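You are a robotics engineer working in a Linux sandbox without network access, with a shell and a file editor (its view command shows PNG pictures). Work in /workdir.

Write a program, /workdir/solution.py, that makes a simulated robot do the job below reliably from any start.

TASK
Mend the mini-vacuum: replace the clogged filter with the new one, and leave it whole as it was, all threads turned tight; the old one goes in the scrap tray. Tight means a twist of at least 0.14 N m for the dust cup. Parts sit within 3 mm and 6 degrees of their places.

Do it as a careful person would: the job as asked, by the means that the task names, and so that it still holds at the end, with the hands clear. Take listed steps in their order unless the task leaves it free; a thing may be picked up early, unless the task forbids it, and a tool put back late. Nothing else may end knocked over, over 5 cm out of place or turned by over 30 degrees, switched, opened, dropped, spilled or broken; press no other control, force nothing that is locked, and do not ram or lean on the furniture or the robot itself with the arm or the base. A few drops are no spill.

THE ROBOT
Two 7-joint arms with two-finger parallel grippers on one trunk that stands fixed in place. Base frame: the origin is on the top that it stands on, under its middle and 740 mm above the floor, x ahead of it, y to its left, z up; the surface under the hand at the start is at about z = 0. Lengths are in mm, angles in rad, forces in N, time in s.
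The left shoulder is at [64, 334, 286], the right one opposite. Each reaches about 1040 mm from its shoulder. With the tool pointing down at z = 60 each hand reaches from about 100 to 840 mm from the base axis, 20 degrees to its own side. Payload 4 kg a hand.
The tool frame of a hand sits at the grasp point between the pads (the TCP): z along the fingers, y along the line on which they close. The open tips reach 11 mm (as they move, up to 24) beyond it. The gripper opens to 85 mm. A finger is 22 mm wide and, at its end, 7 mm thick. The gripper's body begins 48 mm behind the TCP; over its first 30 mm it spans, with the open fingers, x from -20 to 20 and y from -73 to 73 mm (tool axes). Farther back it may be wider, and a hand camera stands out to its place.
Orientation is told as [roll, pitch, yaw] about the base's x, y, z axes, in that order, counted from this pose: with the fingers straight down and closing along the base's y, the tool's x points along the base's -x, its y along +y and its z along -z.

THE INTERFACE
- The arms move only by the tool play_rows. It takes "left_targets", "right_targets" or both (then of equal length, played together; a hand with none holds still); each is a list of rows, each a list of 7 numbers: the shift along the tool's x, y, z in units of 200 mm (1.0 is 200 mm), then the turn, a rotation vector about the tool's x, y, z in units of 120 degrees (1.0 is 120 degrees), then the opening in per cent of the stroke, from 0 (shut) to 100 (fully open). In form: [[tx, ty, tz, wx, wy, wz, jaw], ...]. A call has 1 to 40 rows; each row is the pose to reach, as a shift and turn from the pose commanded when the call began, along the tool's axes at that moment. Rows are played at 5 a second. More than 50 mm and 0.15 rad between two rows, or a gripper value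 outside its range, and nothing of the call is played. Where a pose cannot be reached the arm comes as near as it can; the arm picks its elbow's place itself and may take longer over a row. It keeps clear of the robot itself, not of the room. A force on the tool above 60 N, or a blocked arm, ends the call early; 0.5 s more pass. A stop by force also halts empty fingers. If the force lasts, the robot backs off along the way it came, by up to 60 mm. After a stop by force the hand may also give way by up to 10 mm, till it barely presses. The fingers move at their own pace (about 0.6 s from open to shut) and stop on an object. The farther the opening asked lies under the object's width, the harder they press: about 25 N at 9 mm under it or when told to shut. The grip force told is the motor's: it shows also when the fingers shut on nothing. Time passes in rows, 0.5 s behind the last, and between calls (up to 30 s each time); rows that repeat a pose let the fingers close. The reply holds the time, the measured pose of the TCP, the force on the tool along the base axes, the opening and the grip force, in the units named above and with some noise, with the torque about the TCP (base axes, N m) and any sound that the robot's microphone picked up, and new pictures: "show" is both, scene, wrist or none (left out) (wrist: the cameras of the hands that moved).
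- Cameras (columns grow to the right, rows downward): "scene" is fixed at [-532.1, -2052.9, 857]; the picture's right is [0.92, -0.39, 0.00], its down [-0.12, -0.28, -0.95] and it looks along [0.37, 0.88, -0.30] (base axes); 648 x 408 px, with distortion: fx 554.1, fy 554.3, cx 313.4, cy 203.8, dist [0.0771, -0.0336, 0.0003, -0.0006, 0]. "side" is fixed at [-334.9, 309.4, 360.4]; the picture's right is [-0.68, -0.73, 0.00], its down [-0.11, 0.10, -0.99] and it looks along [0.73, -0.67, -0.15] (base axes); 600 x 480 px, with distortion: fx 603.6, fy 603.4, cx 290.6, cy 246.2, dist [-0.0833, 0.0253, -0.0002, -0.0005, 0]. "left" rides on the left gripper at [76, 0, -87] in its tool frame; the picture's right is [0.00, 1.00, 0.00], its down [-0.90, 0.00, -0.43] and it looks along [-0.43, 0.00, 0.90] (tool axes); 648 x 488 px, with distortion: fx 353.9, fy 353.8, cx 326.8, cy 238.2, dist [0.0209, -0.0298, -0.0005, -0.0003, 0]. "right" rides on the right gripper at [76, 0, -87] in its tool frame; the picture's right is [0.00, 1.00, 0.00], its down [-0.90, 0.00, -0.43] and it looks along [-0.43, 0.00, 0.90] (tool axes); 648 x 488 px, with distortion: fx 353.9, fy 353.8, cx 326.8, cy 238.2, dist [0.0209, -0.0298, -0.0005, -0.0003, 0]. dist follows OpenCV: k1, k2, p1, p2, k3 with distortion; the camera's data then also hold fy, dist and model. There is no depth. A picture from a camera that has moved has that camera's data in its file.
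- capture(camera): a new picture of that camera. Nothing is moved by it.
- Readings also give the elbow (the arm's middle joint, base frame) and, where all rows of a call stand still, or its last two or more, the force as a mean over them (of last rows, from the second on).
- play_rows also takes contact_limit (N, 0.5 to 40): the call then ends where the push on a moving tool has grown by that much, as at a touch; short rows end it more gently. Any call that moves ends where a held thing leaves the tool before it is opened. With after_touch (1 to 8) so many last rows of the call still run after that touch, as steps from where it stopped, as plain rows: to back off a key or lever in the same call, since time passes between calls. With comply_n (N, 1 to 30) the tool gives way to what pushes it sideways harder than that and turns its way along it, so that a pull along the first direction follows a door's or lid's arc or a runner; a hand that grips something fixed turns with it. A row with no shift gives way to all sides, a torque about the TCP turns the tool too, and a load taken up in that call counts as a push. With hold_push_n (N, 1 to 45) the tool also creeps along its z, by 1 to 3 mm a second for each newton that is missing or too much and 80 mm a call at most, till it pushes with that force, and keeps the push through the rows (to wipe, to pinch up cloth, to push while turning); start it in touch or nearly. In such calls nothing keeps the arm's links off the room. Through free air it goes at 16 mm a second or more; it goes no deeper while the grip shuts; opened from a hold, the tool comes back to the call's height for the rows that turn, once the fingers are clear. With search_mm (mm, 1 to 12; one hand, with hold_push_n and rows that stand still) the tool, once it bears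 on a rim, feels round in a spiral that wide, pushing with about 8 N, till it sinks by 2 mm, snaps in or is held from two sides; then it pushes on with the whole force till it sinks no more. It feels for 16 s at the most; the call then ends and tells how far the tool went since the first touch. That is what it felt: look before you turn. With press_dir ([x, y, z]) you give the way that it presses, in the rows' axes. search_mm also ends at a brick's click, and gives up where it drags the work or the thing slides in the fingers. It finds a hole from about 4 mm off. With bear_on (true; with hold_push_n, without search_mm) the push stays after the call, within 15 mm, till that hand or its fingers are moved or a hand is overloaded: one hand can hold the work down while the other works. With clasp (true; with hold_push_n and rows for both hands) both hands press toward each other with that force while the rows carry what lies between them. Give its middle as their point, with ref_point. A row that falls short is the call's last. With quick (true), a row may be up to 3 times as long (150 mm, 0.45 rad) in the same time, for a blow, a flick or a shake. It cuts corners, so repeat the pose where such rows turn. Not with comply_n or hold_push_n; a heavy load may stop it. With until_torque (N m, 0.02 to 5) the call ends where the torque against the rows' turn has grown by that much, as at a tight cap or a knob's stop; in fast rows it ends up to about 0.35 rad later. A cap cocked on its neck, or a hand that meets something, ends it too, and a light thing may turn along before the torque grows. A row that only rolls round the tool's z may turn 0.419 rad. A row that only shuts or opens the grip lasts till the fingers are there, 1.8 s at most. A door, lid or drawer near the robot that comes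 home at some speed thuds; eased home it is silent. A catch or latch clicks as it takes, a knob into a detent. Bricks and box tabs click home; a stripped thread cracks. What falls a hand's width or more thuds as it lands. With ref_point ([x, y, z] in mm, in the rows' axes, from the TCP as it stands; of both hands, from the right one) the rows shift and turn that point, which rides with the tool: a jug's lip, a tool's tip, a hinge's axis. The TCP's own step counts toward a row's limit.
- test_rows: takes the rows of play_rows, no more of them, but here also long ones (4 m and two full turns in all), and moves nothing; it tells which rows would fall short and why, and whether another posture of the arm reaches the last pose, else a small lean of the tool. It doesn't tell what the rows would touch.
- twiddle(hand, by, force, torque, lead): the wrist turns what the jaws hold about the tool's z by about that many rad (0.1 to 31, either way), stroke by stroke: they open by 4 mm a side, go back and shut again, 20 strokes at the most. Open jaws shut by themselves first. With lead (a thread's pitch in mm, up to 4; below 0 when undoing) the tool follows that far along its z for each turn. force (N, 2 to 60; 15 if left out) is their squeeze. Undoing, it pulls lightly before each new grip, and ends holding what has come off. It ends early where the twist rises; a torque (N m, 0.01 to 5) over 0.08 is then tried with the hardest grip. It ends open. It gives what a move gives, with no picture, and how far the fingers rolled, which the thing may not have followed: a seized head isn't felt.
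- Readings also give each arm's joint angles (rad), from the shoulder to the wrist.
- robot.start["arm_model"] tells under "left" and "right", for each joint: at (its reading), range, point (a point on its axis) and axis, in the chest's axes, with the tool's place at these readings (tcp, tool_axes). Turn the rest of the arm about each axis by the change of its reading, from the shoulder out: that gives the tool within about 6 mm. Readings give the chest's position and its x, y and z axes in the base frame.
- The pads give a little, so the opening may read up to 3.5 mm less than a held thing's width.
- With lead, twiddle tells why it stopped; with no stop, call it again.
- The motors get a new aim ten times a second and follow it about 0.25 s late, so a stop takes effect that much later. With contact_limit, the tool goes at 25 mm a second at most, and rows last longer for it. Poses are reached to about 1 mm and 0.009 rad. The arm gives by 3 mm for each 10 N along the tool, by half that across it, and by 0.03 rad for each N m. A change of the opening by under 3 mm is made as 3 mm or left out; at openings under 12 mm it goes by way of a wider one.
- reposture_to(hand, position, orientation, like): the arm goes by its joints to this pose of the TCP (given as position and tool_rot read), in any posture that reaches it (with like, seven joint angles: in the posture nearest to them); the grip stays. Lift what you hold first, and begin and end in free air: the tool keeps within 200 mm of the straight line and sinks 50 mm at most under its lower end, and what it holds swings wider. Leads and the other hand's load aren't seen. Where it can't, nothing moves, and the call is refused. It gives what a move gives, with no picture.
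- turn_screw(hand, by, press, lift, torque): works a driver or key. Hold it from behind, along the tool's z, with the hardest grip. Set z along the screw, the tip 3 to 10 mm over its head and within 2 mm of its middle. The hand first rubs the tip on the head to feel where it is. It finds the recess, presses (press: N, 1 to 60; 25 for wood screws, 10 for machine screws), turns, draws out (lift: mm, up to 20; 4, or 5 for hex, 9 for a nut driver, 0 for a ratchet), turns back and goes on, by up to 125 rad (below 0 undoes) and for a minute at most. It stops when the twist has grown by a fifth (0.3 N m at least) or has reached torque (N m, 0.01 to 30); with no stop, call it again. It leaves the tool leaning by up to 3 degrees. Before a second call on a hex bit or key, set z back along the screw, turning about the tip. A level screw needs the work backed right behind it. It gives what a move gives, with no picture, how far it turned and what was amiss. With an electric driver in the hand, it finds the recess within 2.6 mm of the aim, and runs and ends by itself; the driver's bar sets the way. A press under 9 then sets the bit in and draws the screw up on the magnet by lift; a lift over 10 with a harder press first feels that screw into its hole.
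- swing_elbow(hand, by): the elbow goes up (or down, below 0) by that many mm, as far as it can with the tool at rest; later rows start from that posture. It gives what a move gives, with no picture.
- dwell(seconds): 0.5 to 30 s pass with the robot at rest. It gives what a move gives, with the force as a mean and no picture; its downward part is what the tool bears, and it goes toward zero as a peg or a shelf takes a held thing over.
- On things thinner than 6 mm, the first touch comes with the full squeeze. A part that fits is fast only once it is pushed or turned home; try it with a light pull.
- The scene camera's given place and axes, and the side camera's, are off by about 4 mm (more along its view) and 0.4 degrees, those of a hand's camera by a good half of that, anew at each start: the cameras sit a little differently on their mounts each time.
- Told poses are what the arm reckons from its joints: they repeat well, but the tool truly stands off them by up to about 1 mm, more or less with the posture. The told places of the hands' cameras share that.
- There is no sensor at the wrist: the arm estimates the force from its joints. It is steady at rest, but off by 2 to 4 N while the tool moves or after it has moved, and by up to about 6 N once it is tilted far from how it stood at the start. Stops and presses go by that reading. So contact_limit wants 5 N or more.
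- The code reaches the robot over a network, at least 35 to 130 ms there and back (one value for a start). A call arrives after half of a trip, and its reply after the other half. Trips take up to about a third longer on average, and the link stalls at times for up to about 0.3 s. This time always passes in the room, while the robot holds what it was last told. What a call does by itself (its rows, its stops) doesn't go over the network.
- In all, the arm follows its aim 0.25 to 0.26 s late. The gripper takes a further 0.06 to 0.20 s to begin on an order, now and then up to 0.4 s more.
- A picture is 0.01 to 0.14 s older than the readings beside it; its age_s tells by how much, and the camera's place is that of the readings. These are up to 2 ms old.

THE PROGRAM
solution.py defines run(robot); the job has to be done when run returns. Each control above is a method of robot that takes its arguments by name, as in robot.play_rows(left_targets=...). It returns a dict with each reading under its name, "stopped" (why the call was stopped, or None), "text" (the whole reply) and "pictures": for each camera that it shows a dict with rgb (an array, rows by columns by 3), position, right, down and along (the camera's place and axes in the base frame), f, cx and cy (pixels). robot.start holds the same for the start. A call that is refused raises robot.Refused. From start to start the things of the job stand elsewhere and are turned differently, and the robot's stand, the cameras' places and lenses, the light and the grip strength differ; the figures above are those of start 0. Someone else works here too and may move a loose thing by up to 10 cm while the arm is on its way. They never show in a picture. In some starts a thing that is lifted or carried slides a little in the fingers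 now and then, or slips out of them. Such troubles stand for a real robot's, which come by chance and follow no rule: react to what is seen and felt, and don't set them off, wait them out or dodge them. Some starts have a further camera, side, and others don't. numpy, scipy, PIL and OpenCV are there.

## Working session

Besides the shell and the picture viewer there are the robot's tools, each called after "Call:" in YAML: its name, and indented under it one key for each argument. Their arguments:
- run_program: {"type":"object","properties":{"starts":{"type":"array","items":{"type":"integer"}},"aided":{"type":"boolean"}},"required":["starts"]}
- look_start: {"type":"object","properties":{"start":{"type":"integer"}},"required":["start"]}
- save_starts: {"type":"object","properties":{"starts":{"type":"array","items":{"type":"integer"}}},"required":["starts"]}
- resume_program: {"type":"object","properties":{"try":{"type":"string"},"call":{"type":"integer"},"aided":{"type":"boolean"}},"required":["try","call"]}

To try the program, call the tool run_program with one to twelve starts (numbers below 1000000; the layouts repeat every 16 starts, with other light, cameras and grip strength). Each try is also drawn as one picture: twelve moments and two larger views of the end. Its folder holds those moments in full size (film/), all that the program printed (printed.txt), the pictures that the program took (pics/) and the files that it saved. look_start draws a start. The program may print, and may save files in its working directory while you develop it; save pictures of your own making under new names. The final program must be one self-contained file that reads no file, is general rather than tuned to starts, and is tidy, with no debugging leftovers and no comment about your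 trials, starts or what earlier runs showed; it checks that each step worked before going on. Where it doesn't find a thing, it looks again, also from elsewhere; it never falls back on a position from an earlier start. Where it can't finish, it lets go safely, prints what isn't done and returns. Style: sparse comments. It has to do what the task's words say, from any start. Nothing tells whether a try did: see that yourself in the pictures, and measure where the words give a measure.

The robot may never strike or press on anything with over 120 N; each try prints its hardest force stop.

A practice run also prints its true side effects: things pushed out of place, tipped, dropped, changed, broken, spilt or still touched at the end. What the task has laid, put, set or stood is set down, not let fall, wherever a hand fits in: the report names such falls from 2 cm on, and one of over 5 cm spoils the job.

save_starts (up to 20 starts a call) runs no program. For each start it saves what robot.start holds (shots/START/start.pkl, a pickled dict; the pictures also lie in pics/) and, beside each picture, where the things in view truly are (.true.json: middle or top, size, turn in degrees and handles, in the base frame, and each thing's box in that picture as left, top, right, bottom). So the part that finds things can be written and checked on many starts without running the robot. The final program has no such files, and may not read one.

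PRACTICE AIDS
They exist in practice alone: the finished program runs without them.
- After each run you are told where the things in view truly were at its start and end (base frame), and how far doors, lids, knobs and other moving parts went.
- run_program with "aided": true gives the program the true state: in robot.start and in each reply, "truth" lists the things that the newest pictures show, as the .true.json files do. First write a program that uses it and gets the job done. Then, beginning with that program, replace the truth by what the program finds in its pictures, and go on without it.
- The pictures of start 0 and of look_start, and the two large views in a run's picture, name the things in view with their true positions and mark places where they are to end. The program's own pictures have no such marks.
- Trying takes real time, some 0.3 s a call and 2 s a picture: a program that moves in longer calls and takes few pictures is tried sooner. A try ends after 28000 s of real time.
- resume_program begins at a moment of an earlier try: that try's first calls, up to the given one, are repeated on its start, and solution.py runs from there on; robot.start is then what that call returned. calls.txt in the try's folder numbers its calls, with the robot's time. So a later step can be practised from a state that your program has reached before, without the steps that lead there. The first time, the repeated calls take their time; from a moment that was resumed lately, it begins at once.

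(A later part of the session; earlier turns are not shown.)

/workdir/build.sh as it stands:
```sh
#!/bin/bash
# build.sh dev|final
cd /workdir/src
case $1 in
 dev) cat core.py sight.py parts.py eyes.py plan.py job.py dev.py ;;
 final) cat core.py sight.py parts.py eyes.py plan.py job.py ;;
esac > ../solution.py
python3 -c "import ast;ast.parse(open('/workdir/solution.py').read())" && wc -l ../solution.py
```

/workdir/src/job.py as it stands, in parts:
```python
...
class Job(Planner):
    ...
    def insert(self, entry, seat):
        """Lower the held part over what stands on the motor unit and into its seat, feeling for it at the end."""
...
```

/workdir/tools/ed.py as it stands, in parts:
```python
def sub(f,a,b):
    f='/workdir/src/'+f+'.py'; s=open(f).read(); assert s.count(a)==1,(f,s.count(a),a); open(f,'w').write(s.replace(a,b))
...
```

```bash
cd /workdir && cat src/parts.py src/eyes.py; cat /tmp/r2.py; cat src/dev.py
```

```text
STAND, TRAY, HAND, PERCHED = "stand", "tray", "hand", "perched"
ASIDE = TABLE, FLAT, INVERTED = "table", "flat", "inverted"
CUP_SEAT, NECK, FILTER_TOP, TRAY_FLOOR = 118.0, 129.0, 170.0, 4.0
PITCH, TURNS = 4.0, 1.5
SLEEVE_WIDTH, SQUASHED = 35.1, 20.0
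LEAST_DEPTH, MOST_DEPTH = 193.0, 240.0

CUP_LOOK = Lathe((0, 131, 0, None, 0), (8, 131, 0, "dark", 0), (16.2, 100, 0, "dark", 0.5),
                 (16.2, 87.5, 0.3, "dark", 0), (28.2, 77.3, 1.5, None, 0.3), (28.2, 17, 0.5, None, 0.3),
                 (28.2, 0, 0.5, None, 0), (25, 0, 0.3, None, 0), (0, 0, 0, None, 0))
SHROUD_LOOK = Lathe((0, 60, 0, "orange", 0), (19.6, 60, 1, None, 0), (21.5, 58, 1, "orange", 1),
                    (21.5, 50, 1, None, 0.7), (21.5, 6.5, 1, "orange", 1), (21.5, 0, 1, None, 0),
                    (18, 0, 3.5, "murky", 0), (0, 0, 0, None, 0))
MOTOR_LOOK = Lathe((11, 110, 0, None, 0), (11, 117.6, 1, "grey", 0), (22, 118, 0.3, "dark", 0), (22, 129, 1, None, 0),
                   (24.3, 129, 1, "dark", 0), (24.4, 118, 1, None, 0), (28, 118, 1, "white", 0.5), (28, 80, 0, None, 0))


def sleeve_look(width=SLEEVE_WIDTH):
    return Lathe((0, 44, 0, None, 0), (13.6, 44, 1, "blue", 0), (17.55, 44, 1, "blue", 1), (17.55, 0, 1, "blue", 0),
                 (13.6, 0, 1, None, 0), (0, 0, 0, None, 0), squash=min(width / SLEEVE_WIDTH, 1))


def filter_look(cap, pleats, contrast):
    return Lathe((0, 60, 0, cap, 0), (11.7, 60, 1, None, 0), (13.1, 58.6, 0.7, None, 0),
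                 (13, 55, 0.7, pleats, contrast), (13, 12, 0.4, None, 0), (13, 8, 0.7, None, 0),
                 (10.5, 8, 0, None, 0.5), (10.5, 1, 0.4, None, 0), (9.5, 0, 1, cap, 0), (0, 0, 0, None, 0))


@dataclass(eq=False)
class Part:
    """A round part: its look and measures, and where it was last seen; without a place it has to be sought.
    Its sway is a lean from which it safely rocks back upright."""
    name: str
    look: Lathe
    radius: float
    height: float
    seat: float
    grip: float
    nozzle: float = 0.0
    sway: float = 0.0
    foot: np.ndarray = None
    axis: np.ndarray = None
    place: str = None
    spin: float = 0.0
    fallen: bool = False

    @property
    def length(self):
        return self.height + self.nozzle

    @property
    def gape(self):
        return 2 * self.radius + 18

    @property
    def grips(self):
        """Ways to take it, the surest first: how wide the fingers open, and whether they go round its ends."""
        by_ends = [(self.length + 12, True)] if self.lean > 0.97 and self.length < 70 else []
        return [(self.gape, False), (2 * self.radius + 9, False)] + by_ends

    def gape_for(self, in_hand):
        """How wide the fingers open to let go of it."""
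        return max(self.gape, self.length * abs(in_hand[1][1]) + 12)

    @property
    def shallow(self):
        """How far short of its axis the TCP stays when it lies, so that the fingertips clear the table."""
        return max(27 - self.radius, 8)

    @property
    def middle(self):
        return self.foot + self.length / 2 * self.axis

    @property
    def lean(self):
        return np.hypot(*self.axis[:2])

    def beneath(self, ups):
        """How far it reaches below its foot, with its axis along these directions."""
        rise, lean = ups[..., 2], np.hypot(ups[..., 0], ups[..., 1])
        return np.maximum(self.radius * lean + np.maximum(-self.height * rise, 0), -self.length * rise)

    def solids(self):
        shapes = [cylinder(self.foot, self.radius, self.height, self.axis)]
        return shapes + ([cylinder(self.foot, 16, self.length, self.axis)] if self.nozzle else [])

    def load(self, foot, axis):
        """Balls along the part."""
        heights = np.linspace(self.radius * 0.7, self.length - self.radius * 0.7, 5)
        return np.c_[foot + heights[:, None] * axis, np.where(heights < self.height, self.radius * 1.15, 20)]


def bench(stand, depth):
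    """The stand, and keep-out volumes round a work strip that deep behind it: other stations, leaflets, the wall."""
    x, y = stand
    foot = np.array([x, y, 0.0])
    return [cylinder(foot, 46, 14), cylinder(foot, 38, 52), block(stand, (132, 26, 14)),
            block((x + 31, y + 350), (302, 396, 58)), block((x + 80, y + 209), (178, 80, 88)),
            block((x - 200, y - 435), (240, 400, 58)), block((x + 105, y - 460), (193, 430, 268), ramp=True),
            block((x + depth + 97, y + 170), (193, 1040, 268), ramp=True), block((x + 550, y), (200, 3000, 2000))]


def trunk():
    mast = unit(np.array([-0.25, 0.0, 1.0]))
    return [cylinder(np.zeros(3), 56, 130), cylinder(90 * UP, 45, 900, mast)]


def tray_solid(tray, hollow=False):
    return block(tray[:2], (122, 102, 31), tray[2], hollow=hollow)


def grid(centre, reach, step, z=0.0):
    x, y = np.meshgrid(*[np.arange(-reach, reach + 1, step)] * 2)
    return np.c_[centre[0] + x.ravel(), centre[1] + y.ravel(), np.full(x.size, z)]


def headed(points, degrees):
    """Each point with each of these level directions."""
    return np.repeat(points, len(degrees), 0), np.tile(level(degrees * DEG), (len(points), 1))


def disc(feet, radius):
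    """Points on the table round each foot."""
    ring = level(np.arange(0, 360, 24) * DEG) * radius
    return feet[:, None] * [1, 1, 0] + np.vstack([ring, ring * 0.55])


class Eyes:
    """What the camera of a hand finds."""

    def __init__(self, robot, hand):
        self.robot, self.hand = robot, hand
        picture = robot.start["pictures"][hand.side]
        self.mount = (picture["position"] - hand.pose[:3]) @ hand.rotation, hand.rotation.T @ camera_axes(picture)
        self.white, self.error = None, np.zeros(6)
        self.table_views = []

    def shot(self):
        hand = self.hand
        picture = self.robot.capture(camera=hand.side)["pictures"][hand.side]
        view = View(picture, self.mount, hand.pose[:3], hand.opening)
        view.correct(self.error)
        return view

    def develop(self, views):
        if self.white is None:
            self.white = table_colour([view.picture for view in views])
        for view in views:
            view.develop(self.white)
        return views

    def look(self):
        return self.develop([self.shot()])[0]

    def calibrate(self, views, part):
        """Find how the camera sits on its mount, from views of one upright part from all sides; returns its score."""
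        shoulder = 77 * UP
        for reach in (5, 2):
            places = []
            for view in views:
                shifts = reach * np.vstack([LEVEL, 1.5 * unit(view.eye - part.foot - shoulder)])
                places.append((fit([view], part.look, part.foot, UP, shifts)[0] + shoulder - view.eye) @ view.frame)

            def misses(guess):
                """Each view tells the bearing well, and the distance, by the part's size, less well."""
                off = []
                for view, place in zip(views, places):
                    view.correct(guess[:6])
                    miss = (np.r_[guess[6:], part.foot[2]] + shoulder - view.eye) @ view.frame - place
                    off += [*across(place) @ miss / 0.4, unit(place) @ miss * 220 ** 2 / dot(place, place)]
                return np.r_[off, guess[:3] / [2.2, 2.2, 3.5], guess[3:6] / (0.17 * DEG)]

            best = least_squares(misses, np.r_[self.error, part.foot[:2]], loss="soft_l1",
                                 x_scale=[1, 1, 1, 0.003, 0.003, 0.003, 1, 1]).x
            self.error, part.foot = best[:6], np.r_[best[6:], part.foot[2]]
            for view in views:
                view.correct(self.error)
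        return likeness(views, part.look, part.foot[None], UP[None])[0]

    def find_tray(self, views, centre):
        foot, way, score = search(views, TrayLook(), *headed(grid(centre, 300, 12), np.arange(0, 180, 12)))
        return np.r_[foot[:2], np.arctan2(way[1], way[0])] if score > 0.5 else None

    def check_tray(self, view, tray, screens):
        """The tray's place as this view shows it, or None if it is not about where it was."""
        foot, way, score = fit([view], TrayLook(), np.r_[tray[:2], 0], level(tray[2]), 6 * LEVEL, [0.06 * UP],
                               screens=screens)
        return np.r_[foot[:2], np.arctan2(way[1], way[0])] if score > 0.45 else None

    def bare(self, feet, radius):
        """The share of the ground round each foot that was seen to be bare table."""
        points = disc(feet, radius)
        seen = [sample(view.colour("table") * view.clear, view.project(points)) for view in self.table_views]
        return (np.sort(seen, 0)[-min(2, len(seen))] > 0.3).mean(1)

    def still_bare(self, view, foot, radius, screens):
        points = disc(foot[None], radius)
        pixels = view.project(points)
        seen = in_sight(view, points, pixels, screens)
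        return (seen * (sample(view.colour("table"), pixels) < 0.02)).sum() < 0.3 * seen.sum() + 2

    def shows(self, views, point, colour):
        return np.mean([sample(view.colour(colour), view.project(point[None])) for view in views]) > 0.4

    def in_hand(self, view, look, held, wedged):
        """Foot and axis of a held part in the tool frame; it may have slid since it was last seen, and one that is
        only wedged between the fingers may lean toward one of them."""
        x, y, z = view.tool.T
        guess = view.tcp + view.tool @ held[0], view.tool @ held[1]
        foot, up, score = fit([view], look, *guess, np.array([1.5 * x, y, 1.5 * z]), [1.2 * DEG * y], view.tcp)
        shifts, turns = np.array([6 * x, (5 if wedged else 1) * y, 10 * z]), [10 * DEG * y] + [12 * DEG * x] * wedged
        for swing, drop in ((0, 0), (0, 26), (22 * DEG, 0), (-22 * DEG, 0)):
            turn = Rotation.from_rotvec(swing * y)
            slid = fit([view], look, view.tcp + turn.apply(guess[0] - view.tcp) - drop * UP, turn.apply(guess[1]),
                       shifts, turns, view.tcp)
            if slid[2] > score + (0.15 if swing or drop else 0.06):
                foot, up, score = slid
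            if score > 0.7:
                break
        return (foot - view.tcp) @ view.tool, up @ view.tool
import sys; sys.path.insert(0,'/workdir/tools')
from scene import *
run='061_start2'; line=first(run,'no clear way',1)
J,S,V,pic=state(run,line); r=J.right; r.read(S[pic]['reply']); p=J.shroud
print(r.aim[:3],r.aim[3:]/DEG,J.stand,p.foot,p.axis,J.depth())
st=J.next_step(p,STAND); print(st); r.jaw=st[1]
poses,cost=J.choose_grasp(p,*st); ok=np.flatnonzero(np.isfinite(cost)); sol=J.solids(r)
for i in ok[np.argsort(cost[ok])][:8]:
    g=raised(poses[i],GATE); t0=time.time()
    n=sum(1 for _ in zip(range(2),routes(r,g,sol)))
    cl=[clearance(r,g[None],85,[s],floor=-99)[0] for s in sol]; cl2=[clearance(r,g[None],st[1],[s],floor=-99)[0] for s in sol]
    print(poses[i][:3].round(),(poses[i][3:]/DEG).round(),'cost %.1f'%cost[i],'routes',n,'gate room %.1f (solid %d) at gape %.1f'%(min(cl),np.argmin(cl),min(cl2)),'roll %.2f'%r.posture(g)[4],'%.1fs'%(time.time()-t0))
    print('     up',[round(float(clearance(r,raised(g,u)[None],85,sol)[0])) for u in (0,20,40,80,120,160,240)],[round(float(r.strain(raised(g,u))),1) for u in (0,20,40,80,120,160,240)])


# ---------------- dev shim
import json as _json, time as _time, traceback as _tb, sys as _sys, os as _os
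DROPS=False
_f1=lambda v:' '.join(f'{x:.1f}' for x in v); _f2=lambda v:' '.join(f'{x:.2f}' for x in v)
class _Log:
    def __init__(s, robot):
        s._r=robot; s.start=robot.start; s.Refused=robot.Refused; s.n=0; s.shots={}; s.was={}; s.t=0; s.job=None; s.drop=None; s.takes=0
    def __getattr__(s, name):
        f=getattr(s._r,name)
        def g(**kw):
            who=[]; fr=_sys._getframe(1)
            while fr is not None and len(who)<12:
                if fr.f_code.co_name not in('play','move','call','g','w','run','shot','look','<listcomp>','<lambda>','can_follow','<module>','_run') and fr.f_code.co_filename==_sys._getframe(0).f_code.co_filename: who.append(fr.f_code.co_name)
                fr=fr.f_back
            who='<'.join(who[:2])
            if s.drop and name=='play_rows' and 'right_targets' in kw and s.job.held and s.job.held.name.startswith(s.drop[0][0]) and s.takes>=s.drop[0][1] and who.startswith(s.drop[0][2]):
                rows=kw['right_targets']; k=max(1,int(len(rows)*s.drop[0][3])); s.drop.pop(0); print('INJECTED drop at row',k,'of',len(rows),who)
                f(right_targets=[r[:6]+[r[6] if i<k-1 else 100] for i,r in enumerate(rows[:k+1])]); s.n+=2
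                r=f(right_targets=[[0,0,0,0,0,0,rows[0][6]]]*2); r['stopped']='the held thing left the tool'
            else:
                try: r=f(**kw)
                except s.Refused as e:
                    print(f'REFUSED {name} {who}: {e}'); raise
                s.n+=1
            if name=='capture':
                s.shots[s.n]={'who':who,'truth':r.get('truth'),'cam':kw['camera'],'reply':s.last,'error':list(s.job.eyes.error)}
                ch=[]
                for t in r.get('truth') or []:
                    if 'centre' not in t: continue
                    o=s.was.get(t['name']); s.was[t['name']]=t
                    if o is not None and (np.abs(np.subtract(o['centre'],t['centre'])).max()>1.5 or abs(o.get('tilt',0)-t.get('tilt',0))>1) and 'cloth' not in t['name'] and ('nozzle' not in t['name'] or t.get('tilt',0)>3):
                        ch.append(f"{t['name']} {[int(x) for x in t['centre']]} y{t['yaw']:.0f} t{t.get('tilt')}")
                print(f'{s.n} PIC#{len(s.shots)-1} {who}', '; '.join(ch))
            elif name=='test_rows':
                if 'fall short' in r['text']: print(f"{s.n} test {who}: {r['text'][:200]}")
            else:
                h=kw.get('hand') or ('left' if 'left_targets' in kw else 'right'); s.t=r['t']
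                s.last={k:v for k,v in r.items() if k.startswith(('left_','right_'))}
                if name=='twiddle': print('   keys',[k for k in r if not k.startswith(('left_','right_'))])
                extra=[x for x in r['text'].split('\n') if not x.startswith(('left_','right_','chest','t:')) and 'joints allow' not in x]
                print(f"{s.n} t{r['t']:.0f} {h[0].upper()} {'' if name=='play_rows' else name} {who} p[{_f1(r[h+'_position'])}] r[{_f2(r[h+'_tool_rot'])}] F[{_f1(r[h+'_ft_force'])}] o{r[h+'_opening']} ff{r[h+'_finger_force']} q7 {r[h+'_joint angles'][6]:.1f}", *[x.replace('the force on the tool changed by as much as was asked','TOUCH').split('; the commanded pose')[0] for x in extra])
            return r
        return g
_L=None; _scores=[]
def _spy(owner,name,after):
    f=owner[name] if isinstance(owner,dict) else getattr(owner,name)
    def w(*a,**k):
        n=len(_scores); r=None
        try: r=f(*a,**k); return r
        finally:
            try: after(a,r,_scores[n:])
            except Exception as e: print('   spy',name,repr(e))
    owner.__setitem__(name,w) if isinstance(owner,dict) else setattr(owner,name,w)
def _err(p):
    t=_L.was.get(p.name)
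    if p.foot is None: return 'none'
    o=f'{p.place} at[{_f1(p.foot)}]'+(f' ax[{_f2(p.axis)}]' if p.axis[2]<.9999 else '')
    if t is None: return o
    return o+f" err[{_f1(p.foot+p.axis*(50 if p.nozzle else p.height/2)-t['centre'])}] t{t['tilt']}"
_spy(globals(),'fit',lambda a,r,s:_scores.append(r[2]))
_spy(globals(),'search',lambda a,r,s:print('   search',len(a[2]),f'{r[2]:.2f}',r[0] is not None and _f1(r[0])+' | '+_f2(r[1])))
_spy(Eyes,'calibrate',lambda a,r,s:print(f'   calib {r:.2f}',_f1(a[0].error*[1,1,1,57.3,57.3,57.3]),_f1(a[2].foot)))
_spy(Job,'locate',lambda a,r,s:print('   locate',a[1].name,_f2(s),_err(a[1])))
_spy(Job,'find',lambda a,r,s:print('   find',a[1].name,r,_err(a[1])))
_spy(Job,'watch_held',lambda a,r,s:print('   held',a[0].held and a[0].held.name,_f2(s),f'in[{_f1(a[0].in_hand[0])}] slant{slant(a[0].in_hand)/DEG:.1f}',a[0].held and _err(a[0].held)))
_spy(Job,'sight_seat',lambda a,r,s:print('   seat',_f2(s),r and _f1(r[1]),r and _f1(r[0]-r[1])))
for _n in('insert','slip_over'): _spy(Job,_n,lambda a,r,s:print('   insert',a[0].held and a[0].held.name,r,'off',a[0].held and _f1(a[0].right.pose[:3]+a[0].right.rotation@a[0].in_hand[0]-np.r_[a[-1],a[0].held.seat])))
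_spy(Job,'lower',lambda a,r,s:print('   lower',r,'off',_f1(a[0].right.pose[:3]-a[1][:3])))
_spy(Job,'twist',lambda a,r,s:print(f'   twist {a[1]/DEG:.0f} -> {r/DEG:.0f}'))
_spy(Job,'grasp',lambda a,r,s:setattr(_L,'takes',_L.takes+1))
def _mend(s,f=Job.mend):
    try: f(s)
    except Exception: _tb.print_exc(file=_sys.stdout); raise
Job.mend=_mend
_spy(Job,'__init__',lambda a,r,s:setattr(_L,'job',a[0]))
_run=run
def run(robot):
    global _L
    _L=L=_Log(robot); t0=_time.time(); c0=_time.process_time(); out=_sys.stdout; _sys.stdout=open('log.txt','w',1); err=''
    if DROPS:
        dice=np.random.default_rng(); L.drop=DROPS(dice); print('   plan',L.drop)
    try: _run(L)
    except Exception as e:
        _tb.print_exc(file=_sys.stdout); err=repr(e)[:150]
    _json.dump(L.shots,open('shots.json','w')); _json.dump([x.tolist() for x in L.job.eyes.mount],open('mount.json','w'))
    _sys.stdout.close(); _sys.stdout=out
    said=[x.strip().replace('Trying again: ','')[:70] for x in open('log.txt') if x.startswith(('Try','Stop','Done','INJ'))]
    print(f'calls {L.n} sim {L.t:.0f} real {_time.time()-t0:.0f} cpu {_time.process_time()-c0:.0f}',err,' | '.join(x[:5] if x[:4]=='Done' else x for x in [x for x in said[:-5] if x[:3]=='INJ']+said[-5:]))
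```

```bash
cd /workdir && mkdir -p view/src_062 && cp src/*.py view/src_062/ && cat tools/ed.py | head -20 && cat tools/scene.py | head -40 && python3 - <<'E'
import sys; sys.path.insert(0,'tools')
from ed import sub
sub('core',"for margin in (25, 12):","for margin, taper in ((25, 8), (12, 8), (12, 30)):")
sub('core',"np.minimum(at_ends[0] + away[0] / 8, at_ends[1] + away[1] / 8))","np.minimum(at_ends[0] + away[0] / taper, at_ends[1] + away[1] / taper))")
E
./build.sh dev; timeout 500 python3 /tmp/r2.py 2>&1 | head -30
```

```text
def sub(f,a,b):
    f='/workdir/src/'+f+'.py'; s=open(f).read(); assert s.count(a)==1,(f,s.count(a),a); open(f,'w').write(s.replace(a,b))
def between(f,a,b,new):
    """replace from the start of a up to (not including) b"""
    f='/workdir/src/'+f+'.py'; s=open(f).read(); assert s.count(a)==1,(f,s.count(a),a); i=s.index(a); j=s.index(b,i+1); open(f,'w').write(s[:i]+new+s[j:])
"""rebuild the planner's state from a dev log up to a line"""
import sys,re,pickle; sys.path.insert(0,'/workdir/tools')
from lab import *
import lab
class Rb:
    class Refused(Exception): pass
    def __init__(s,i): s.start=pickle.load(open(f'/workdir/shots/{i%16}/start.pkl','rb'))
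def state(run,line):
    d='/workdir/runs/'+run; J=Job(Rb(int(run.split('start')[1]))); S,V=views(d); L=open(d+'/log.txt').read().split('\n')[:line]; pic=0
    for l in L:
        m=re.match(r'   calib .* (\S+) (\S+) \S+$',l)
        if m: J.stand=np.array([float(m[1]),float(m[2])])
        m=re.search(r'PIC#(\d+)',l)
        if m: pic=int(m[1])
    for p in J.parts[:4]: p.place,p.foot,p.axis=STAND,np.r_[J.stand,p.seat],UP
    for s in S[:pic+1]:
        for t in s['truth'] or []:
            if t['name']=='scrap': J.tray=np.r_[t['top'][:2],t['yaw']*DEG]
    if J.tray is None:
        for l in L:
            m=re.match(r'   search 39015 (\S+) (\S+) (\S+) \S+ \| (\S+) (\S+)',l)
            if m and float(m[1])>.5: J.tray=np.array([float(m[2]),float(m[3]),np.arctan2(float(m[5]),float(m[4]))])
    for l in L:
        m=re.match(r'   (?:locate|find|held) (\w+ \w+) .*?(\w+) at\[([^\]]*)\](?: ax\[([^\]]*)\])?',l)
        if m:
            p=[p for p in J.parts if p.name==m[1]][0]; p.place=None if m[2] in('None','hand') else m[2]; p.foot=np.array(m[3].split(),float); p.axis=unit(np.array(m[4].split(),float)) if m[4] else UP
    J.left.pose=J.left.unwound([530,190,440,160*DEG,HOLD_TILT]); J.eyes.table_views=[V(i) for i in range(4)]; J.eyes.white=white_of(S)
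    return J,S,V,pic
def first(run,pat,k=0):
    return [i for i,l in enumerate(open(f'/workdir/runs/{run}/log.txt')) if re.search(pat,l)][k]
1873 ../solution.py
[ 199.6 -330.3  379.6] [61.31  0.11] [ 230.2 -200.2] [ 428.4 -381.8   21.5] [-0.88  0.48  0.  ] 208.4953208096323
('flat', 61.0, False)
[ 402. -367.   30.] [151.  10.] cost 19.4 routes 2 gate room 3.3 (solid 10) at gape 4.6 roll -0.29 1.8s
     up [3, 3, 3, 6, 24, 33, 80] [0.0, 0.0, 0.0, 0.0, 0.0, 0.0, 0.0]
```

```bash
cd /workdir && awk 'length>120' src/{core,sight,parts,eyes,plan,job}.py | head; timeout 550 python3 tools/fake.py 0 5 2>&1 | tail -12 | cut -c1-200
```

```text
0 [230.0, -200.0] 5s T347  t:dus66 p:dus12 t:dus63 p:dus(136,-44)144 t:mes-144 p:mes(122,82)-108 t:foa-144 p:foa(-60,96)-90 t:clo-144/10 p:clo(44,-144)168/10 t:new(-86,-163)162/40 p:new-144/40 t:foa(-
5 [280.0, -200.0] 5s T353  t:dus60 p:dus5 t:dus56 p:dus(136,-44)144 t:mes-150 p:mes(122,82)-108 t:foa-150 p:foa(-60,96)-90 t:clo-150 p:clo(97,-164)-144 t:new(-115,-36)-90/30 p:new-156/30 t:foa(-60,96)
```

```bash
cd /workdir && cat src/sight.py
```

```text
# Hue as log(r/g) and log(b/g) with its leeway, then the range of brightness; the bare table is (0, 0) and 1.
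COLOURS = {
    "table": ((0, 0), 0.04, 0.4, 9),
    "white": ((-0.03, 0.07), 0.04, 0.3, 9),
    "pale": ((-0.02, 0.05), 0.045, 0.3, 9),
    "grey": ((-0.04, 0.09), 0.09, 0, 9),
    "dark": ((-0.05, 0.11), 0.13, 0, 0.52),
    "tan": ((0.05, -0.05), 0.05, 0.2, 0.95),
    "brown": ((0.11, -0.1), 0.15, 0, 0.4),
    "orange": ((0.54, -0.47), (0.2, 0.36), 0, 9),
    "murky": ((0.4, -0.15), (0.3, 0.4), 0, 0.22),
    "blue": ((-0.54, 0.6), 0.3, 0, 9),
    "red": ((0.8, 0), 0.3, 0, 9),
}


def camera_axes(picture):
    return np.array([picture[key] for key in ("right", "down", "along")], float).T


def table_colour(pictures):
    pixels = np.vstack([cv2.blur(p["rgb"], (3, 3))[:300:4, ::4].reshape(-1, 3) for p in pictures]) + 1.0
    hue = np.log(pixels[:, ::2] / pixels[:, 1:2])
    keep = (abs(hue) < 0.35).all(1) & (pixels[:, 1] > np.percentile(pixels[:, 1], 40))
    for leeway in (0.06, 0.03):
        keep &= (abs(hue - np.median(hue[keep], 0)) < leeway).all(1)
    return np.median(pixels[keep], 0)


def sample(image, pixels):
    flat = pixels.reshape(-1, pixels.shape[-2], 2).astype(np.float32)
    return cv2.remap(image, flat, None, cv2.INTER_LINEAR).reshape(pixels.shape[:-1] + image.shape[2:])


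class View:
    """A picture from a hand's camera, with maps of its edges and colours."""

    def __init__(self, picture, mount, tcp, opening):
        self.picture, self.mount, self.tcp, self.opening, self.maps = picture, mount, tcp, opening, {}
        self.told = camera_axes(picture)
        self.tool = self.told @ mount[1].T
        self.correct(np.zeros(6))

    def correct(self, error):
        """Place the camera by the hand's own reading, corrected by a shift and a turn in the camera's axes."""
        self.eye = self.tcp + self.tool @ self.mount[0] + self.told @ error[:3]
        self.frame = self.told @ Rotation.from_rotvec(error[3:]).as_matrix()

    def project(self, points):
        p = self.picture
        local = (points - self.eye) @ self.frame
        x, y = np.moveaxis(np.clip(local[..., :2] / np.maximum(local[..., 2:], 1), -1.3, 1.3), -1, 0)
        k1, k2, p1, p2, k3 = p["dist"]
        square = x * x + y * y
        gain = 1 + square * (k1 + square * (k2 + square * k3))
        return np.stack([p["f"] * (x * gain + 2 * p1 * x * y + p2 * (square + 2 * x * x)) + p["cx"],
                         p["fy"] * (y * gain + 2 * p2 * x * y + p1 * (square + 2 * y * y)) + p["cy"]], -1)

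    def develop(self, white):
        image = self.picture["rgb"].astype(np.float32) / white.astype(np.float32)
        light = np.log(image + 0.25)
        grey = light.mean(-1)
        tensor = 0
        for channel, blur in ((grey, 0.9), (1.5 * (light[..., 0] - grey), 1.3), (1.5 * (light[..., 2] - grey), 1.3)):
            dy, dx = np.gradient(cv2.GaussianBlur(channel, (0, 0), blur))
            tensor = tensor + np.dstack([dx * dx - dy * dy, 2 * dx * dy, dx * dx + dy * dy])
        self.edges = tensor[..., :2] / (cv2.dilate(tensor[..., 2], np.ones((5, 5))) + 0.013 ** 2)[..., None]
        smooth = cv2.GaussianBlur(image, (0, 0), 1.2) + 0.01
        self.hue, self.brightness = np.log(smooth[..., ::2] / smooth[..., 1:2]), smooth[..., 1]
        self.clear = self.beside_fingers()

    def beside_fingers(self):
        clear = np.zeros(self.brightness.shape, np.float32)
        clear[3:-40, 3:-3] = 1
        half, tip = self.opening / 2, fingertip(self.opening)
        boxes = [(11.5, (half, half + 9), (tip - 40, tip)), (12, (half + 6, half + 15), (tip - 50, tip - 9)),
                 (20, (half + 3, half + 26), (tip - 62, tip - 38)),
                 (20, (half / 2 + 6, half / 2 + 48), (-80, tip - 56))]
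        for side in (-1, 1):
            for width, ys, zs in boxes:
                corners = np.array([(x, side * y, z) for x in (-width, width) for y in ys for z in zs])
                outline = cv2.convexHull(self.project(self.tcp + corners @ self.tool.T).round().astype(np.int32))
                cv2.fillConvexPoly(clear, outline, 0)
        return cv2.erode(clear, np.ones((3, 3)))

    def colour(self, name):
        if name not in self.maps:
            hue, leeway, least, most = COLOURS[name]
            off = np.linalg.norm((self.hue - hue) / leeway, axis=-1)
            lit = np.clip(np.minimum(self.brightness - least + 0.1, most + 0.1 - self.brightness) * 10, 0, 1)
            self.maps[name] = (lit / (1 + off ** 6)).astype(np.float32)
        return self.maps[name]

    def soft_edges(self, blur):
        if blur and blur not in self.maps:
            self.maps[blur] = cv2.GaussianBlur(self.edges, (0, 0), blur) * float(np.hypot(1, blur))
        return self.maps[blur] if blur else self.edges


class Lathe:
    """The look of a round thing. Its profile runs from the middle of the top round the outside; each row gives
    a ring's radius, height and weight as an edge, then the colour and outline weight of the face after it."""

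    def __init__(self, *profile, squash=1.0):
        self.stretch = np.array([1, squash, 1])
        corners = np.array([row[:2] for row in profile], float)
        run = np.diff(corners, axis=0)
        normals = unit(np.c_[-run[:, 1], run[:, 0]])
        rings, outlines, patches = [], [], []
        for i, (radius, height, weight, colour, outline) in enumerate(profile):
            before, after = normals[max(i - 1, 0)], normals[min(i, len(normals) - 1)]
            if weight:
                rings += [(radius, height, angle, weight, *before, *after) for angle in np.arange(-174, 180, 12) * DEG]
            if outline:
                count = int(np.clip(np.linalg.norm(run[i]) / 6, 1, 6))
                outlines += [(*(corners[i] + run[i] * (k + 0.5) / count), side, outline, *after)
                             for k in range(count) for side in (-1, 1)]
            if colour:
                patches += [(*(corners[i] + run[i] * share), angle, list(COLOURS).index(colour), *after)
                            for share in (0.3, 0.75) for angle in np.arange(-160, 180, 40) * DEG]
        self.rings, self.outlines, self.patches = (np.array(rows, float).T for rows in (rings, outlines, patches))

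    def seen_from(self, feet, ups, eye):
        """The eye's place beside each placement, a map into the base frame, and how squarely faces are seen."""
        rise = dot(eye - feet, ups)[:, None]
        toward = eye - feet - rise * ups
        out = np.linalg.norm(toward, axis=1)[:, None] + 1e-6
        frames = np.stack([unit(toward), np.cross(ups, unit(toward)), ups], 1)

        def place(x, y, z):
            return np.stack(np.broadcast_arrays(x, y, z + 0 * out), -1) * self.stretch @ frames

        def facing(r, h, angle, nr, nh):
            return (nr * (out * np.cos(angle) - r) + nh * (rise - h)) / np.hypot(out, rise - h)

        return out, rise, place, facing

    def edges(self, feet, ups, eye):
        """For each placement: points on its edges, their directions and their weights."""
        out, rise, place, facing = self.seen_from(feet, ups, eye)
        r, h, angle, weight, *normals = self.rings
        front = np.maximum(facing(r, h, angle, *normals[:2]), facing(r, h, angle, *normals[2:]))
        rings = (place(r * np.cos(angle), r * np.sin(angle), h), place(-np.sin(angle), np.cos(angle), 0),
                 weight * np.clip(front * 12, 0, 1))
        r, h, side, weight, nr, nh = self.outlines
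        cos = (r - nh / nr * (rise - h)) / out
        sin = side * np.sqrt(np.maximum(1 - cos ** 2, 0))
        lying = 1 - ups[:, 2:] ** 2
        weight = weight * (abs(cos) < 0.9) * (1 + 4 * lying)
        outlines = place(r * cos, r * sin, h), place(nh * cos, nh * sin, -nr), weight
        points, tangents, weights = (np.hstack(pair) for pair in zip(rings, outlines))
        return feet[:, None] + points, tangents, weights

    def spots(self, feet, ups, eye):
        """For each placement: points on its faces, their colours and their weights."""
        _, _, place, facing = self.seen_from(feet, ups, eye)
        r, h, angle, colour, nr, nh = self.patches
        # An end face that looks sideways takes its hue from the table.
        trust = np.where(abs(nh) > 0.9, np.clip(2 * nh * ups[:, 2:], 0.2, 1), 1)
        return (feet[:, None] + place(r * np.cos(angle), r * np.sin(angle), h), colour.astype(int),
                trust * np.clip(facing(r, h, angle, nr, nh) * 3 - 0.2, 0, 1))


class TrayLook:
    """The rim and the inside of the scrap tray, placed by its middle and the direction of its long side."""

    def edges(self, feet, ways, eye):
        steps = np.linspace(-0.85, 0.85, 12)
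        rim = np.array([(60 * s, 50 * side, 30, 1, 0, 0) for s in steps for side in (-1, 1)]
                       + [(60 * side, 50 * s, 30, 0, 1, 0) for s in steps for side in (-1, 1)])
        frames = np.stack([ways, np.cross(UP, ways), 0 * ways + UP], 1)
        return feet[:, None] + rim[:, :3] @ frames, rim[:, 3:] @ frames, np.ones((len(feet), len(rim)))

    def spots(self, feet, ways, eye):
        inside = np.array([(56 * x, 46 * y, 30) for x in np.linspace(-1, 1, 5) for y in np.linspace(-1, 1, 5)])
        frames = np.stack([ways, np.cross(UP, ways), 0 * ways + UP], 1)
        return feet[:, None] + inside @ frames, np.full(25, list(COLOURS).index("red")), np.ones((len(feet), 25))


def in_sight(view, points, pixels, screens):
    """Whether points are free of the fingers and, going by the first placement, of the screening solids."""
    seen = sample(view.clear, pixels)
    if screens:
        rays = points[0, :, None] + unit(view.eye - points[0])[:, None] * np.arange(3, 150, 4)[:, None]
        seen *= np.min([screen(rays) for screen in screens], (0, 2)) > 0
    return seen


def edge_match(view, look, feet, ups, blur, screens):
    """How well the edges of placements agree with a picture, and the share of them that is in sight."""
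    points, tangents, weights = look.edges(feet, ups, view.eye)
    pixels = view.project(points)
    dx, dy = np.moveaxis(unit(view.project(points + 0.5 * tangents) - pixels), -1, 0)
    edge = sample(view.soft_edges(blur), pixels)
    seen = weights * in_sight(view, points, pixels, screens)
    along = edge[..., 0] * (dy * dy - dx * dx) - 2 * edge[..., 1] * dx * dy
    return dot(seen, along) / (seen.sum(1) + 2), seen.sum(1) / weights.sum(1)


def colour_match(view, look, feet, ups, screens=()):
    points, colours, weights = look.spots(feet, ups, view.eye)
    pixels = view.project(points)
    seen = weights * in_sight(view, points, pixels, screens)
    agree = sum(dot(seen[:, colours == c], sample(view.colour(list(COLOURS)[c]), pixels[:, colours == c]))
                for c in set(colours))
    return agree / (seen.sum(1) + 0.5)


def best_views(scores):
    """Of several views, the worst third may have had something in the way."""
    return np.sort(scores, 0)[-((2 * len(scores) + 2) // 3):].mean(0)


def likeness(views, look, feet, ups, blur=0, screens=()):
    """One score for each placement: 0.6 or more for a true match, under 0.4 for chance."""
    scores = []
    for view in views:
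        edges, share = edge_match(view, look, feet, ups, blur, screens)
        colours = colour_match(view, look, feet, ups, screens)
        scores.append((edges + 0.15) * (colours + 0.3) * np.minimum(share / 0.3, 1))
    return best_views(scores)


def fit(views, look, foot, up, shifts, turns=(), pivot=None, screens=()):
    """The best placement near a guess, within about these shifts and these turns round a pivot; and its score."""
    ways = np.vstack([np.c_[shifts, np.zeros((len(shifts), 3))]] + [np.r_[0, 0, 0, turn] for turn in turns])
    pivot = foot if pivot is None else pivot
    reach = np.linalg.norm(shifts, axis=1).max() * views[0].picture["f"] / np.linalg.norm(views[0].eye - foot)
    dice, count = np.random.default_rng(1), 100 * len(ways)
    elite, scatter = np.zeros((1, len(ways))), np.eye(len(ways)) * 0.6
    while True:
        parents = elite[(dice.random(count) ** 2 * len(elite)).astype(int)]
        tries = np.vstack([elite, parents + dice.normal(size=parents.shape) @ scatter])
        moves = tries @ ways
        turned = Rotation.from_rotvec(moves[:, 3:])
        feet, ups = pivot + turned.apply(foot - pivot) + moves[:, :3], turned.apply(up)
        gap = reach / count ** (1 / len(ways))
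        scores = likeness(views, look, feet, ups, 3 if gap > 6 else 1.5 if gap > 2.5 else 0, screens)
        order = np.argsort(0.02 * dot(tries, tries) - scores)
        if reach < 0.8:
            return feet[order[0]], ups[order[0]], scores[order[0]]
        elite = tries[order[:count // 16]]
        variance = 0.1 * scatter.T @ scatter + 0.25 * np.cov(elite.T)
        scatter, reach = np.linalg.cholesky(variance).T, reach * 0.55


def across(axis):
    """Two directions square to an axis and to each other."""
    return np.linalg.svd(axis[None])[2][1:]


def search(views, look, feet, ups, middle=0.0, screens=(), free=False):
    """The best of many placements, refined on its level or freely; middle is where along its axis the thing turns."""
    ups = np.broadcast_to(ups, feet.shape)
    batches = np.array_split(np.arange(len(feet)), len(feet) // 4000 + 1)
    hues = np.concatenate([best_views([colour_match(view, look, feet[i], ups[i]) for view in views]) for i in batches])
    keep = np.argsort(-hues)[:4000]
    keep = keep[hues[keep] > 0.25]
    found = [(None, None, 0.0)]
    if len(keep):
        feet, ups = feet[keep], ups[keep]
        scores = likeness(views, look, feet, ups, 1.5)
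        for _ in range(3 if free else 8):
            best = np.argmax(scores)
            if scores[best] < 0.4 * found[-1][2] or scores[best] <= 0:
                break
            turns = 0.2 * across(ups[best]) if free else [0.15 * UP] if abs(ups[best, 2]) < 0.9 else []
            found.append(fit(views, look, feet[best], ups[best], 5 * np.eye(3)[:2 + free], turns,
                             feet[best] + middle * ups[best], screens))
            found.sort(key=lambda placement: placement[2])
            scores[(np.linalg.norm(feet - feet[best], axis=1) < 12) & (ups @ ups[best] > 0.9)] = 0
    return found[-1]
```

```bash
cd /workdir && ./build.sh dev
```

```text
1873 ../solution.py
```

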